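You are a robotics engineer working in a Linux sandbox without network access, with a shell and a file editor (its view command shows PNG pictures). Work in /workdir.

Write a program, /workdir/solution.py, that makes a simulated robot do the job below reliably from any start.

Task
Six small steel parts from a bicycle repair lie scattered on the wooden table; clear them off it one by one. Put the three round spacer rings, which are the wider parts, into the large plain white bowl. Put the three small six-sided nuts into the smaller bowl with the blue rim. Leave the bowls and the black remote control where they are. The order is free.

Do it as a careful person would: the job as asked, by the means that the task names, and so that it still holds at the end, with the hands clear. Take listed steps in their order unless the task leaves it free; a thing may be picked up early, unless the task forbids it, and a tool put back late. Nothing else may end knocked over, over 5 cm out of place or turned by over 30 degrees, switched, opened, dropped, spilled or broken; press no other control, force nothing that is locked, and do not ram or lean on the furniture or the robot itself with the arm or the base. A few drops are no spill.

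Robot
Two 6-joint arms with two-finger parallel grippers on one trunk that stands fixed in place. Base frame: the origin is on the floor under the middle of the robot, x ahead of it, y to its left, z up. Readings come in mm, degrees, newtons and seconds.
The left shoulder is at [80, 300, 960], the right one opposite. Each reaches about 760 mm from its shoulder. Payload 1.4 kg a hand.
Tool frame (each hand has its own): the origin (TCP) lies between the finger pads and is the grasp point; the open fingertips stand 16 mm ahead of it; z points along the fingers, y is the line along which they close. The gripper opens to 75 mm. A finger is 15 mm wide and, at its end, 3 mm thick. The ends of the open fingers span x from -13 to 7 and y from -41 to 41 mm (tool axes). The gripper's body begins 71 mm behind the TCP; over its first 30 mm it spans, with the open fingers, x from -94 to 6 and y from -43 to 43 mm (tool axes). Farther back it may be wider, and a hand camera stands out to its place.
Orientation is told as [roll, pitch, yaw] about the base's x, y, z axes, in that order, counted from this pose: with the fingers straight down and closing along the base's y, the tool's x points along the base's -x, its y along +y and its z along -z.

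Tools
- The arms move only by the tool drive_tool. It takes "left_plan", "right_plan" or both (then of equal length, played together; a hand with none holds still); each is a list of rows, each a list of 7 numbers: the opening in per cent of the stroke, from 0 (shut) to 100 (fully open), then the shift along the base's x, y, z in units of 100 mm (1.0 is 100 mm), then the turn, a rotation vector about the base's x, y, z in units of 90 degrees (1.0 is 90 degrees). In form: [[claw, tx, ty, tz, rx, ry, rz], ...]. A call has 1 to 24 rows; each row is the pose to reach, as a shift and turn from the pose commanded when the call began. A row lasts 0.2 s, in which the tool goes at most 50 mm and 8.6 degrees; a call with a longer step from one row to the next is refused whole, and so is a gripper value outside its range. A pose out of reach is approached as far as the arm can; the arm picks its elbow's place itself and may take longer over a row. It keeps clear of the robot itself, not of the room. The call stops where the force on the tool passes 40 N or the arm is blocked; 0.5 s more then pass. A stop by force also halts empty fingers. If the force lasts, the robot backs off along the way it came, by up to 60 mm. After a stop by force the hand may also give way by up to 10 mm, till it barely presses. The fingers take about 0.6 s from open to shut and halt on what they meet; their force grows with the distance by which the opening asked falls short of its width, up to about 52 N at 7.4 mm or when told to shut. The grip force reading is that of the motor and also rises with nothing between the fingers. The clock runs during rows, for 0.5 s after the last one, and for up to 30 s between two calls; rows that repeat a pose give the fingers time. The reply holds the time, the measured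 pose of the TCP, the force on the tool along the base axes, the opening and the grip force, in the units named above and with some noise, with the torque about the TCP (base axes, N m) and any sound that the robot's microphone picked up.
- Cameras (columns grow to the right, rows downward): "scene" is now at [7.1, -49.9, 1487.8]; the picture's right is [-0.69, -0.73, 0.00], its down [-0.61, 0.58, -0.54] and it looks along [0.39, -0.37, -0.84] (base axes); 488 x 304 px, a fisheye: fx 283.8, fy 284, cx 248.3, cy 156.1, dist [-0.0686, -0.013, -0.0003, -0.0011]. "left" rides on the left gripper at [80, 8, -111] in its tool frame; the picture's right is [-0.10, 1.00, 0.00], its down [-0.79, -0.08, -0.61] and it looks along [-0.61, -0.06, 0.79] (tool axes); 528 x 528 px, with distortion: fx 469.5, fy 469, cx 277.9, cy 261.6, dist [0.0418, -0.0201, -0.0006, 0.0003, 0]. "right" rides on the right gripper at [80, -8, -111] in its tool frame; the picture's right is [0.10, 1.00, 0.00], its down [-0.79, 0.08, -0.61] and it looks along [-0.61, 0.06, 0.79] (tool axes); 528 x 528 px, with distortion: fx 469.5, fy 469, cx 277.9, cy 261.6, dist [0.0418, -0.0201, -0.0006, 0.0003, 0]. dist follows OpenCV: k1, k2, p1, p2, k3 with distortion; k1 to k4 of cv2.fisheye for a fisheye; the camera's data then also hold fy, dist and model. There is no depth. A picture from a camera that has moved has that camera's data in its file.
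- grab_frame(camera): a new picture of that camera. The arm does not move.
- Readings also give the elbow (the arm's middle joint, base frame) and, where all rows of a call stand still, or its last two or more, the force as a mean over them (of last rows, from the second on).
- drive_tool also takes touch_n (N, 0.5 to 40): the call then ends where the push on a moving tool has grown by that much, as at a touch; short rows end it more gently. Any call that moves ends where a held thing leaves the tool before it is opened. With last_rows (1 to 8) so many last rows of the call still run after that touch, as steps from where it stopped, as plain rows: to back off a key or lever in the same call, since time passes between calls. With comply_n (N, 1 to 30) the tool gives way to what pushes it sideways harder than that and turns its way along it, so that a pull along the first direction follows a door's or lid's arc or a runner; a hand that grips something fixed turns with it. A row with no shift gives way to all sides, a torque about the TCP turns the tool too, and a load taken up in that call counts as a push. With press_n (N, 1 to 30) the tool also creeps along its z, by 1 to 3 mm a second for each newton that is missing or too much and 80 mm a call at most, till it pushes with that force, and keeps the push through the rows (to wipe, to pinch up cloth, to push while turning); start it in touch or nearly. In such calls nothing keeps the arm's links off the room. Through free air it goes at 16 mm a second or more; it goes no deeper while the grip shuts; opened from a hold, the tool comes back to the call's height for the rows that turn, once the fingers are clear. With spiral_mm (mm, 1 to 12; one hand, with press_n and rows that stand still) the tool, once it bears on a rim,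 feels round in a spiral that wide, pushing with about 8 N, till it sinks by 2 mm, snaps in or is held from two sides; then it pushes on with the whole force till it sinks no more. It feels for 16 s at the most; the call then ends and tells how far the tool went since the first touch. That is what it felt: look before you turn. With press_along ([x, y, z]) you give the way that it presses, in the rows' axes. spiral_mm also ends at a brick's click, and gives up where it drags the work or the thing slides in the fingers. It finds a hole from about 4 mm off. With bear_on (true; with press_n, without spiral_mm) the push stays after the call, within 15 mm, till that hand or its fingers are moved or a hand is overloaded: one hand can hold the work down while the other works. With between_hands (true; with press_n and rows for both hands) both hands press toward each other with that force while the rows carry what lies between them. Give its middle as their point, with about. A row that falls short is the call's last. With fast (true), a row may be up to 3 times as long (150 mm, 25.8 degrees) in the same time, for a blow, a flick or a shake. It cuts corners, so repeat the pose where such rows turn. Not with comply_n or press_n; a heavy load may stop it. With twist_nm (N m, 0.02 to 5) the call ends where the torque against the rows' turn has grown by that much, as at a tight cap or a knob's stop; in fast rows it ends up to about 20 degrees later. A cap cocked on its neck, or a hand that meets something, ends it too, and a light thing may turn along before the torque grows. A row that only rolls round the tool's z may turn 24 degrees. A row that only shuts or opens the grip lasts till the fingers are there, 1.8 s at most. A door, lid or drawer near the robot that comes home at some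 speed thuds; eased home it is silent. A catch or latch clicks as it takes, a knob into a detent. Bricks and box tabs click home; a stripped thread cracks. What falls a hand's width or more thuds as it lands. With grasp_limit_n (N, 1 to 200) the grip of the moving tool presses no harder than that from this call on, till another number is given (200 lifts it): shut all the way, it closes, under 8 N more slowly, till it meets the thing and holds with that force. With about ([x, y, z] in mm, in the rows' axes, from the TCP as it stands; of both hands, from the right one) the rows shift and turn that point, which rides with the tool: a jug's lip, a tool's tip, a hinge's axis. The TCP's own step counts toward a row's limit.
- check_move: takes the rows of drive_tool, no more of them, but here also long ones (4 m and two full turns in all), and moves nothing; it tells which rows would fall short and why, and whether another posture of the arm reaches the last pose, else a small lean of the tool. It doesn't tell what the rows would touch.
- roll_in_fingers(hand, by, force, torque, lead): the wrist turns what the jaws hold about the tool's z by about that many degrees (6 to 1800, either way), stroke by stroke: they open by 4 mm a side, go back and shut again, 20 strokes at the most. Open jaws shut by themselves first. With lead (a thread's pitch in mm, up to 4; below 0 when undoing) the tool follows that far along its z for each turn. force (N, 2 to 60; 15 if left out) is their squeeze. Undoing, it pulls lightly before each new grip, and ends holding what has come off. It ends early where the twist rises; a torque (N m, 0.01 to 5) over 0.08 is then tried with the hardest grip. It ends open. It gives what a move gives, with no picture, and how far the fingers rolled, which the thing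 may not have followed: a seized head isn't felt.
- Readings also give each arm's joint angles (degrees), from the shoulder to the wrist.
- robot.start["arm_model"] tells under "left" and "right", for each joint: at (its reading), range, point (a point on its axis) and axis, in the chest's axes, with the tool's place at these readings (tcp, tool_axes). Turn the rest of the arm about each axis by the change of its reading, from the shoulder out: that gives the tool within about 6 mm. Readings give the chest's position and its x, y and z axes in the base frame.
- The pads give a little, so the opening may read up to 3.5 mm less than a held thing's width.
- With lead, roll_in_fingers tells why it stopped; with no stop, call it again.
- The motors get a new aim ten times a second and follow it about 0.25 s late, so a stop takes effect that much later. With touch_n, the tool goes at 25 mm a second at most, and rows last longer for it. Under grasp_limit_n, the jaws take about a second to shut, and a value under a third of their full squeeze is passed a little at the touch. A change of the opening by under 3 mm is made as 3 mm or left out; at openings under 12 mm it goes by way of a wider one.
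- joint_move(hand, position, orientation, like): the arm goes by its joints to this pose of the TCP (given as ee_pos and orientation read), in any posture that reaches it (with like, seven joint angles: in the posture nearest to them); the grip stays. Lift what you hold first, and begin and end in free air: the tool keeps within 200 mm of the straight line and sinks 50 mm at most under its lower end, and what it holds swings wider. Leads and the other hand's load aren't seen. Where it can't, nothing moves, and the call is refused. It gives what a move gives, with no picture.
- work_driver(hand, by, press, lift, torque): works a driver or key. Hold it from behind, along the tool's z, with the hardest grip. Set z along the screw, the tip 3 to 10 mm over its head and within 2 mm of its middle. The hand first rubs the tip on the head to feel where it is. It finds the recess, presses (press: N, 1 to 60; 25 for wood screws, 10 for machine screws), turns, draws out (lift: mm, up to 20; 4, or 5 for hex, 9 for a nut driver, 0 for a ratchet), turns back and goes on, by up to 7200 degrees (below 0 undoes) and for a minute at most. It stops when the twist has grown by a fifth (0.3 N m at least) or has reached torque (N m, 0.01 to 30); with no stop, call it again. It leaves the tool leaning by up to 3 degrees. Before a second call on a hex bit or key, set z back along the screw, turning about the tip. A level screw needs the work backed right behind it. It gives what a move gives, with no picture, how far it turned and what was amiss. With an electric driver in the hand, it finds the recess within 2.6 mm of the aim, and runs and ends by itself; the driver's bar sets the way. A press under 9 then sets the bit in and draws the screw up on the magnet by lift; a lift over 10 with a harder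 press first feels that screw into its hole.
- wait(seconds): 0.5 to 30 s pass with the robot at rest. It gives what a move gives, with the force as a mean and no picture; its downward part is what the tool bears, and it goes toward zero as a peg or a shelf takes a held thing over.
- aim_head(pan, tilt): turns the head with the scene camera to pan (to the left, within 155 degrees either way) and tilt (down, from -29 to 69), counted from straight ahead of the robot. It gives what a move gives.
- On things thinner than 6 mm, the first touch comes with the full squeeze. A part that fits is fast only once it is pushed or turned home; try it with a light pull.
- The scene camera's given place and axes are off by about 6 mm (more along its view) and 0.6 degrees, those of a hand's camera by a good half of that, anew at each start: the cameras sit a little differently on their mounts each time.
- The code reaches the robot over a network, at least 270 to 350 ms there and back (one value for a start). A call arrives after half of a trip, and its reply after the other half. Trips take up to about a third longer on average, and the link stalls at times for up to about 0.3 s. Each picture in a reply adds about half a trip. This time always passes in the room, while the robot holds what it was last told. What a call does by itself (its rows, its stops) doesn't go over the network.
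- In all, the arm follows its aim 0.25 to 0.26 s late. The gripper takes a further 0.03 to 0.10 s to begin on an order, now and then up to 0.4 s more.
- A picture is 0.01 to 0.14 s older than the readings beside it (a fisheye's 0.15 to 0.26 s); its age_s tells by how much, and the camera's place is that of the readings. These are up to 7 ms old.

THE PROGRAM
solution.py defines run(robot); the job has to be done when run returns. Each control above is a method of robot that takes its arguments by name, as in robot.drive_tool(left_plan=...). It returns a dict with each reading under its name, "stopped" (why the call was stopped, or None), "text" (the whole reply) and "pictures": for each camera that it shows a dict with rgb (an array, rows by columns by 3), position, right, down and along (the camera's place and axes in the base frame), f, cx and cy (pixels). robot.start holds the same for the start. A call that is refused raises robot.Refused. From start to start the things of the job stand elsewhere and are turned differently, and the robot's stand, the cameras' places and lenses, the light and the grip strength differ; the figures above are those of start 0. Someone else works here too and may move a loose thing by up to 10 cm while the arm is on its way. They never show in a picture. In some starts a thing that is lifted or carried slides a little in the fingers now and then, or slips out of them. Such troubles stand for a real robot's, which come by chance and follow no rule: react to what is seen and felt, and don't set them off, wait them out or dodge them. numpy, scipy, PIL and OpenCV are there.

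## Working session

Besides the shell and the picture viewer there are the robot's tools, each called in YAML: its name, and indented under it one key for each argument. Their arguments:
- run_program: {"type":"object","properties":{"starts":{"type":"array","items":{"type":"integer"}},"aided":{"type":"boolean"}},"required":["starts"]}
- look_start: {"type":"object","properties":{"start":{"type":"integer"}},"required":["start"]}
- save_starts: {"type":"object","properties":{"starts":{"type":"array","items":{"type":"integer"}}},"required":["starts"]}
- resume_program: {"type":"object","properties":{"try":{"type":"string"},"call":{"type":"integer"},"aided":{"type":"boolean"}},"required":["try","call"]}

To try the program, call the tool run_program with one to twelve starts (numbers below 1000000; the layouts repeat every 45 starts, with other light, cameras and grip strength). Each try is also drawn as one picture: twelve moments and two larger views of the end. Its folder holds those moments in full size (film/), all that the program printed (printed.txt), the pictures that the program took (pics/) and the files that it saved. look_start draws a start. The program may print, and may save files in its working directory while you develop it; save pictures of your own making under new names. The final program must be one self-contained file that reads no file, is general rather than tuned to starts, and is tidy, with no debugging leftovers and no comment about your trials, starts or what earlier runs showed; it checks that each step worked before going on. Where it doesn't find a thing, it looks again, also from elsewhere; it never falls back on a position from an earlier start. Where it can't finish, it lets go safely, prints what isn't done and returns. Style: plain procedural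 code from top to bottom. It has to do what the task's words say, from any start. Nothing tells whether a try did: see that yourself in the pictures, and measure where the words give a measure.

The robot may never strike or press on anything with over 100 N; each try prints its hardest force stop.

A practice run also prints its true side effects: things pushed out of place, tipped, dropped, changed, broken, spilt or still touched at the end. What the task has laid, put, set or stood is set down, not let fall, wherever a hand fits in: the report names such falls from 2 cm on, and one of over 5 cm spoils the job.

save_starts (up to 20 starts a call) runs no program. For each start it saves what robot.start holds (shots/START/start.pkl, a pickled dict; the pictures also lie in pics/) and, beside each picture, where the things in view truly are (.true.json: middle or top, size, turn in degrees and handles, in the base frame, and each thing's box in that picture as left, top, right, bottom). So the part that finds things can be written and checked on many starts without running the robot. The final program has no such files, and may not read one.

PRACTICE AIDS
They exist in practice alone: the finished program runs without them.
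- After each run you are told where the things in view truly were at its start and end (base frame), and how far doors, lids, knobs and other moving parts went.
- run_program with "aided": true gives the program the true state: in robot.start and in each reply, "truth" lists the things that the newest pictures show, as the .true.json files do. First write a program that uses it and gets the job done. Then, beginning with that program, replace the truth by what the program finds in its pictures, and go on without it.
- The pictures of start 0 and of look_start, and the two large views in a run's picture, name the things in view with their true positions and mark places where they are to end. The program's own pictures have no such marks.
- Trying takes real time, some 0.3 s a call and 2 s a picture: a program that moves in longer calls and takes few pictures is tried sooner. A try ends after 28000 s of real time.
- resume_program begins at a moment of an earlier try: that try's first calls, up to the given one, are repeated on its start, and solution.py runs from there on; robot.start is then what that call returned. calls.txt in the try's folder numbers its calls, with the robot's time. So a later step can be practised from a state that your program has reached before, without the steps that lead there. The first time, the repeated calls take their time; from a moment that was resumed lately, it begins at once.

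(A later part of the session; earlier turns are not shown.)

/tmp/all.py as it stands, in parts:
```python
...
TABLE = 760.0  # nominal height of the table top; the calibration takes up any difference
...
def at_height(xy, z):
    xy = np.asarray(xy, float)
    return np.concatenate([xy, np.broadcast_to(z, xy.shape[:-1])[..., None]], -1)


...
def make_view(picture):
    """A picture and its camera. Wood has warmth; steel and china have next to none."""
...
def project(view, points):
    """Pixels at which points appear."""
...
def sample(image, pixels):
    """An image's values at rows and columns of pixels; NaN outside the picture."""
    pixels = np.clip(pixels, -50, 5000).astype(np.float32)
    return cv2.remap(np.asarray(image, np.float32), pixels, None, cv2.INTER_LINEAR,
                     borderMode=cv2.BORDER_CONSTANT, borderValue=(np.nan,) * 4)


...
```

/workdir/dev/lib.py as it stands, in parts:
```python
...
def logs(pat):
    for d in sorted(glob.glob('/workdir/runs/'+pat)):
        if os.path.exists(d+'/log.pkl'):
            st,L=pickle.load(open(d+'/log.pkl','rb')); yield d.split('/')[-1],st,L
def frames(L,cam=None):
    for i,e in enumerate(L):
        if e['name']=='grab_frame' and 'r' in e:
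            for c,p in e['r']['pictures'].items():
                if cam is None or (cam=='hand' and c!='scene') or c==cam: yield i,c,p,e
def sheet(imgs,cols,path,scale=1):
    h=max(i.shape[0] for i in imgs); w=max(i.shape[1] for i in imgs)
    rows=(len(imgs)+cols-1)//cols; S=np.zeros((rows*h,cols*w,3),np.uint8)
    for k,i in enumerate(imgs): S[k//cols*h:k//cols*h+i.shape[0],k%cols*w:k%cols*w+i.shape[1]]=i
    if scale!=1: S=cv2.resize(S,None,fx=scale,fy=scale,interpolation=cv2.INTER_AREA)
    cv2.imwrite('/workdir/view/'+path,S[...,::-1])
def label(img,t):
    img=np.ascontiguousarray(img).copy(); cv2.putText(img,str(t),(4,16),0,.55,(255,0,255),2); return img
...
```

View /workdir/view/a.png

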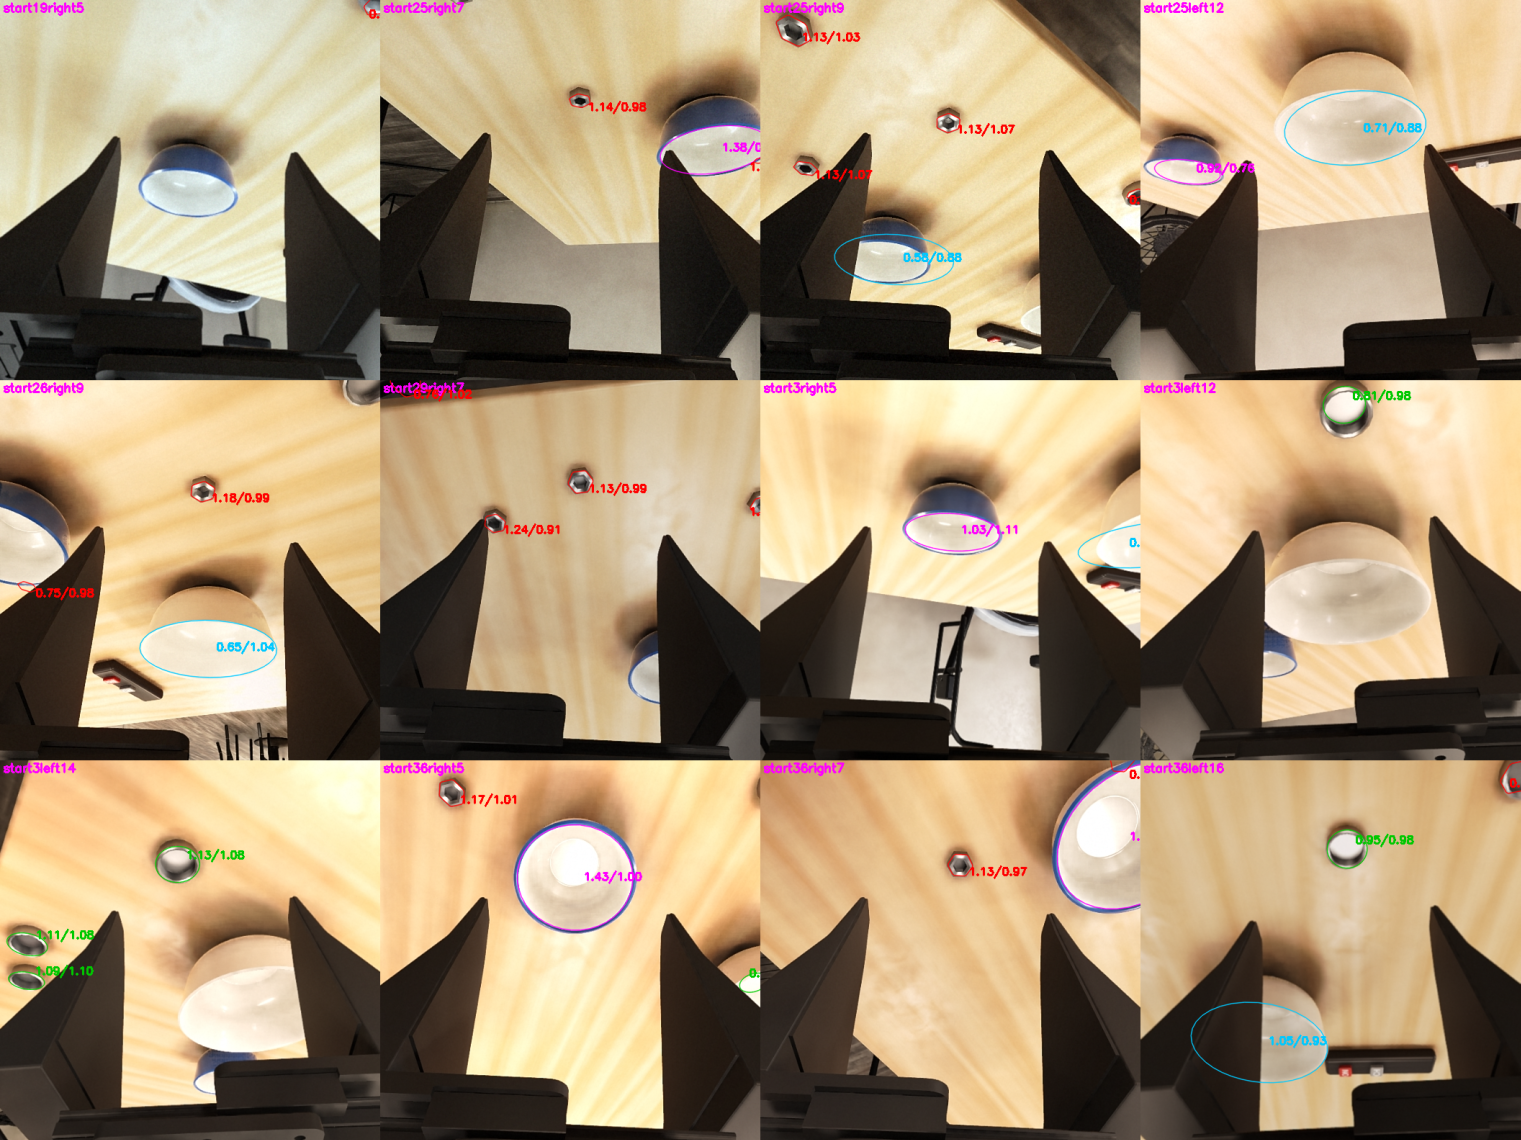

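View /workdir/view/b.png

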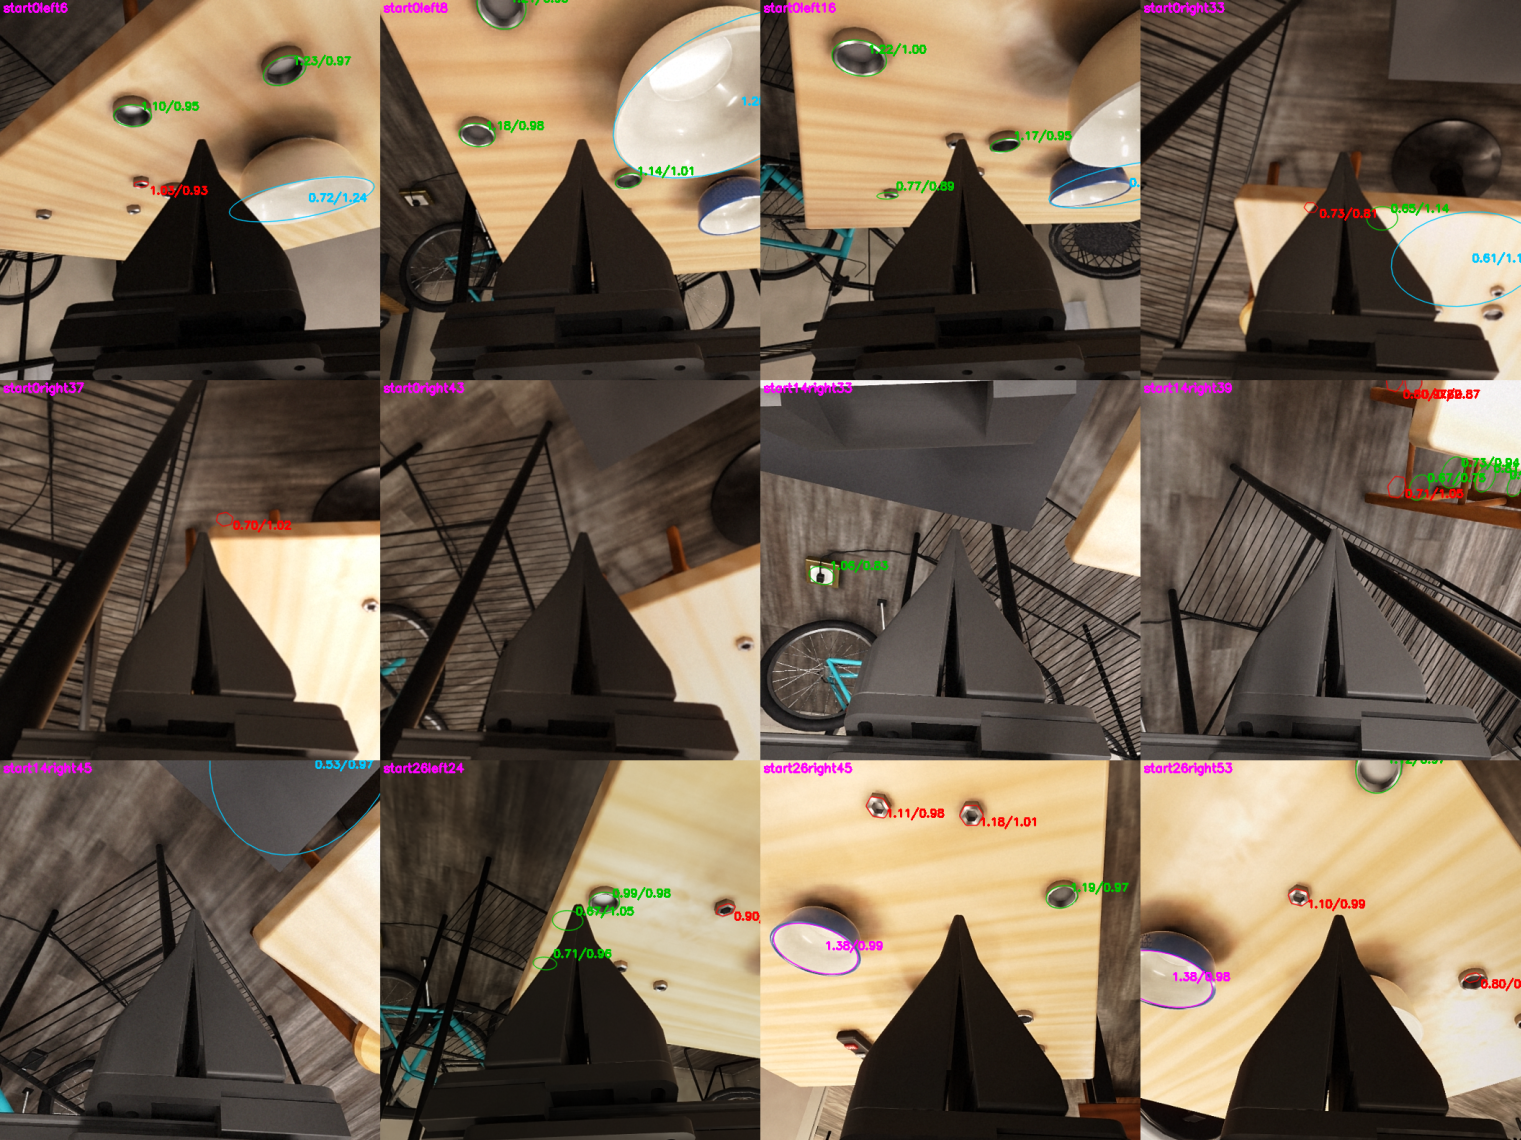

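```bash
cd /workdir/dev
cat > src/42_head.py <<'EOF'


# ---------------------------------------------------------------- the map of the table

CELL = 2.0
CELLS = np.stack(np.meshgrid(np.arange(100, 1100, CELL), np.arange(-800, 800, CELL), indexing="ij"), -1)


def disc(radius):
    size = 2 * round(radius / CELL) + 1
    return cv2.getStructuringElement(cv2.MORPH_ELLIPSE, (size, size))


def map_value(chart, places):
    index = np.rint((places[..., :2] - CELLS[0, 0]) / CELL).astype(int)
    return chart[np.clip(index[..., 0], 0, chart.shape[0] - 1), np.clip(index[..., 1], 0, chart.shape[1] - 1)]


def is_table(world, places):
    return map_value(world.table, places) & ~map_value(world.remote, places)


def read_overview(world, view):
    """Maps the table and the remote control; returns the spots at which other things lie."""
    pixels = project(view, at_height(CELLS, TABLE + 5))
    value, warmth, light = (np.nan_to_num(sample(image, pixels)) for image in (view.value, view.warmth, view.light))
    bright = np.percentile(value, 85)
    patches = ndimage.label((value > 0.55 * bright) & (warmth > 0.04))[0]
    wood = (patches == np.bincount(patches[patches > 0], minlength=2).argmax()).astype(np.uint8)
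    table = ndimage.binary_fill_holes(cv2.morphologyEx(wood, cv2.MORPH_CLOSE, disc(30))).astype(np.uint8)
    inner = cv2.erode(table, disc(10)) > 0
    black = cv2.morphologyEx((inner & (value < 0.4 * bright)).astype(np.uint8), cv2.MORPH_CLOSE, disc(14))
    black[cv2.dilate((warmth < -0.15).astype(np.uint8) * (value > 0.3 * bright), disc(14)) > 0] = 0
    world.table = cv2.dilate(table, disc(16)) > 0
    world.remote = cv2.dilate(cv2.morphologyEx(black, cv2.MORPH_OPEN, disc(14)), disc(16)) > 0

    def below_ground(image, radius):
        ground = cv2.morphologyEx(image * inner, cv2.MORPH_CLOSE, disc(radius))
        return (ground - image) * (inner & ~world.remote)

    oddness = cv2.GaussianBlur(below_ground(light, 24) + 0.5 * below_ground(warmth, 24), (0, 0), 8 / CELL)
    peaks = (oddness == cv2.dilate(oddness, disc(22))) & (oddness > 0.085)
    small = CELLS[peaks][np.argsort(-oddness[peaks])]
    paleness = cv2.GaussianBlur(warmth, (0, 0), 70 / CELL) - cv2.GaussianBlur(warmth, (0, 0), 30 / CELL)
    return small, oddness
EOF
python3 - <<'EOF'
from lib import *
from t_find import alltruth
ims=[]
for n,st,L in logs('008*'):
    for i,c,p,e in frames(L,'scene'):
        v=make_view(p); w=Record(); t=time.time(); S,odd=read_overview(w,v); t=time.time()-t
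        img=np.nan_to_num(sample(p['rgb'],project(v,at_height(CELLS,765)))).astype(np.uint8)
        for m,col in ((w.table,(0,255,0)),(w.remote,(255,0,0))):
            cv2.drawContours(img,cv2.findContours(m.astype(np.uint8),cv2.RETR_LIST,cv2.CHAIN_APPROX_NONE)[0],-1,col,1)
        img=np.ascontiguousarray(img[::-1,::-1])
        for s in S:
            r,cc=(CELLS[-1,-1]-s)/CELL; cv2.circle(img,(int(cc),int(r)),12,(255,0,255),1); cv2.putText(img,'%.2f'%map_value(odd,s),(int(cc)+12,int(r)),0,.5,(0,0,0),1)
        ims.append(label(img[:,100:700],n))
print(t); sheet(ims,4,'a.png',.64)
EOF
```

```text
0.1310429573059082
```

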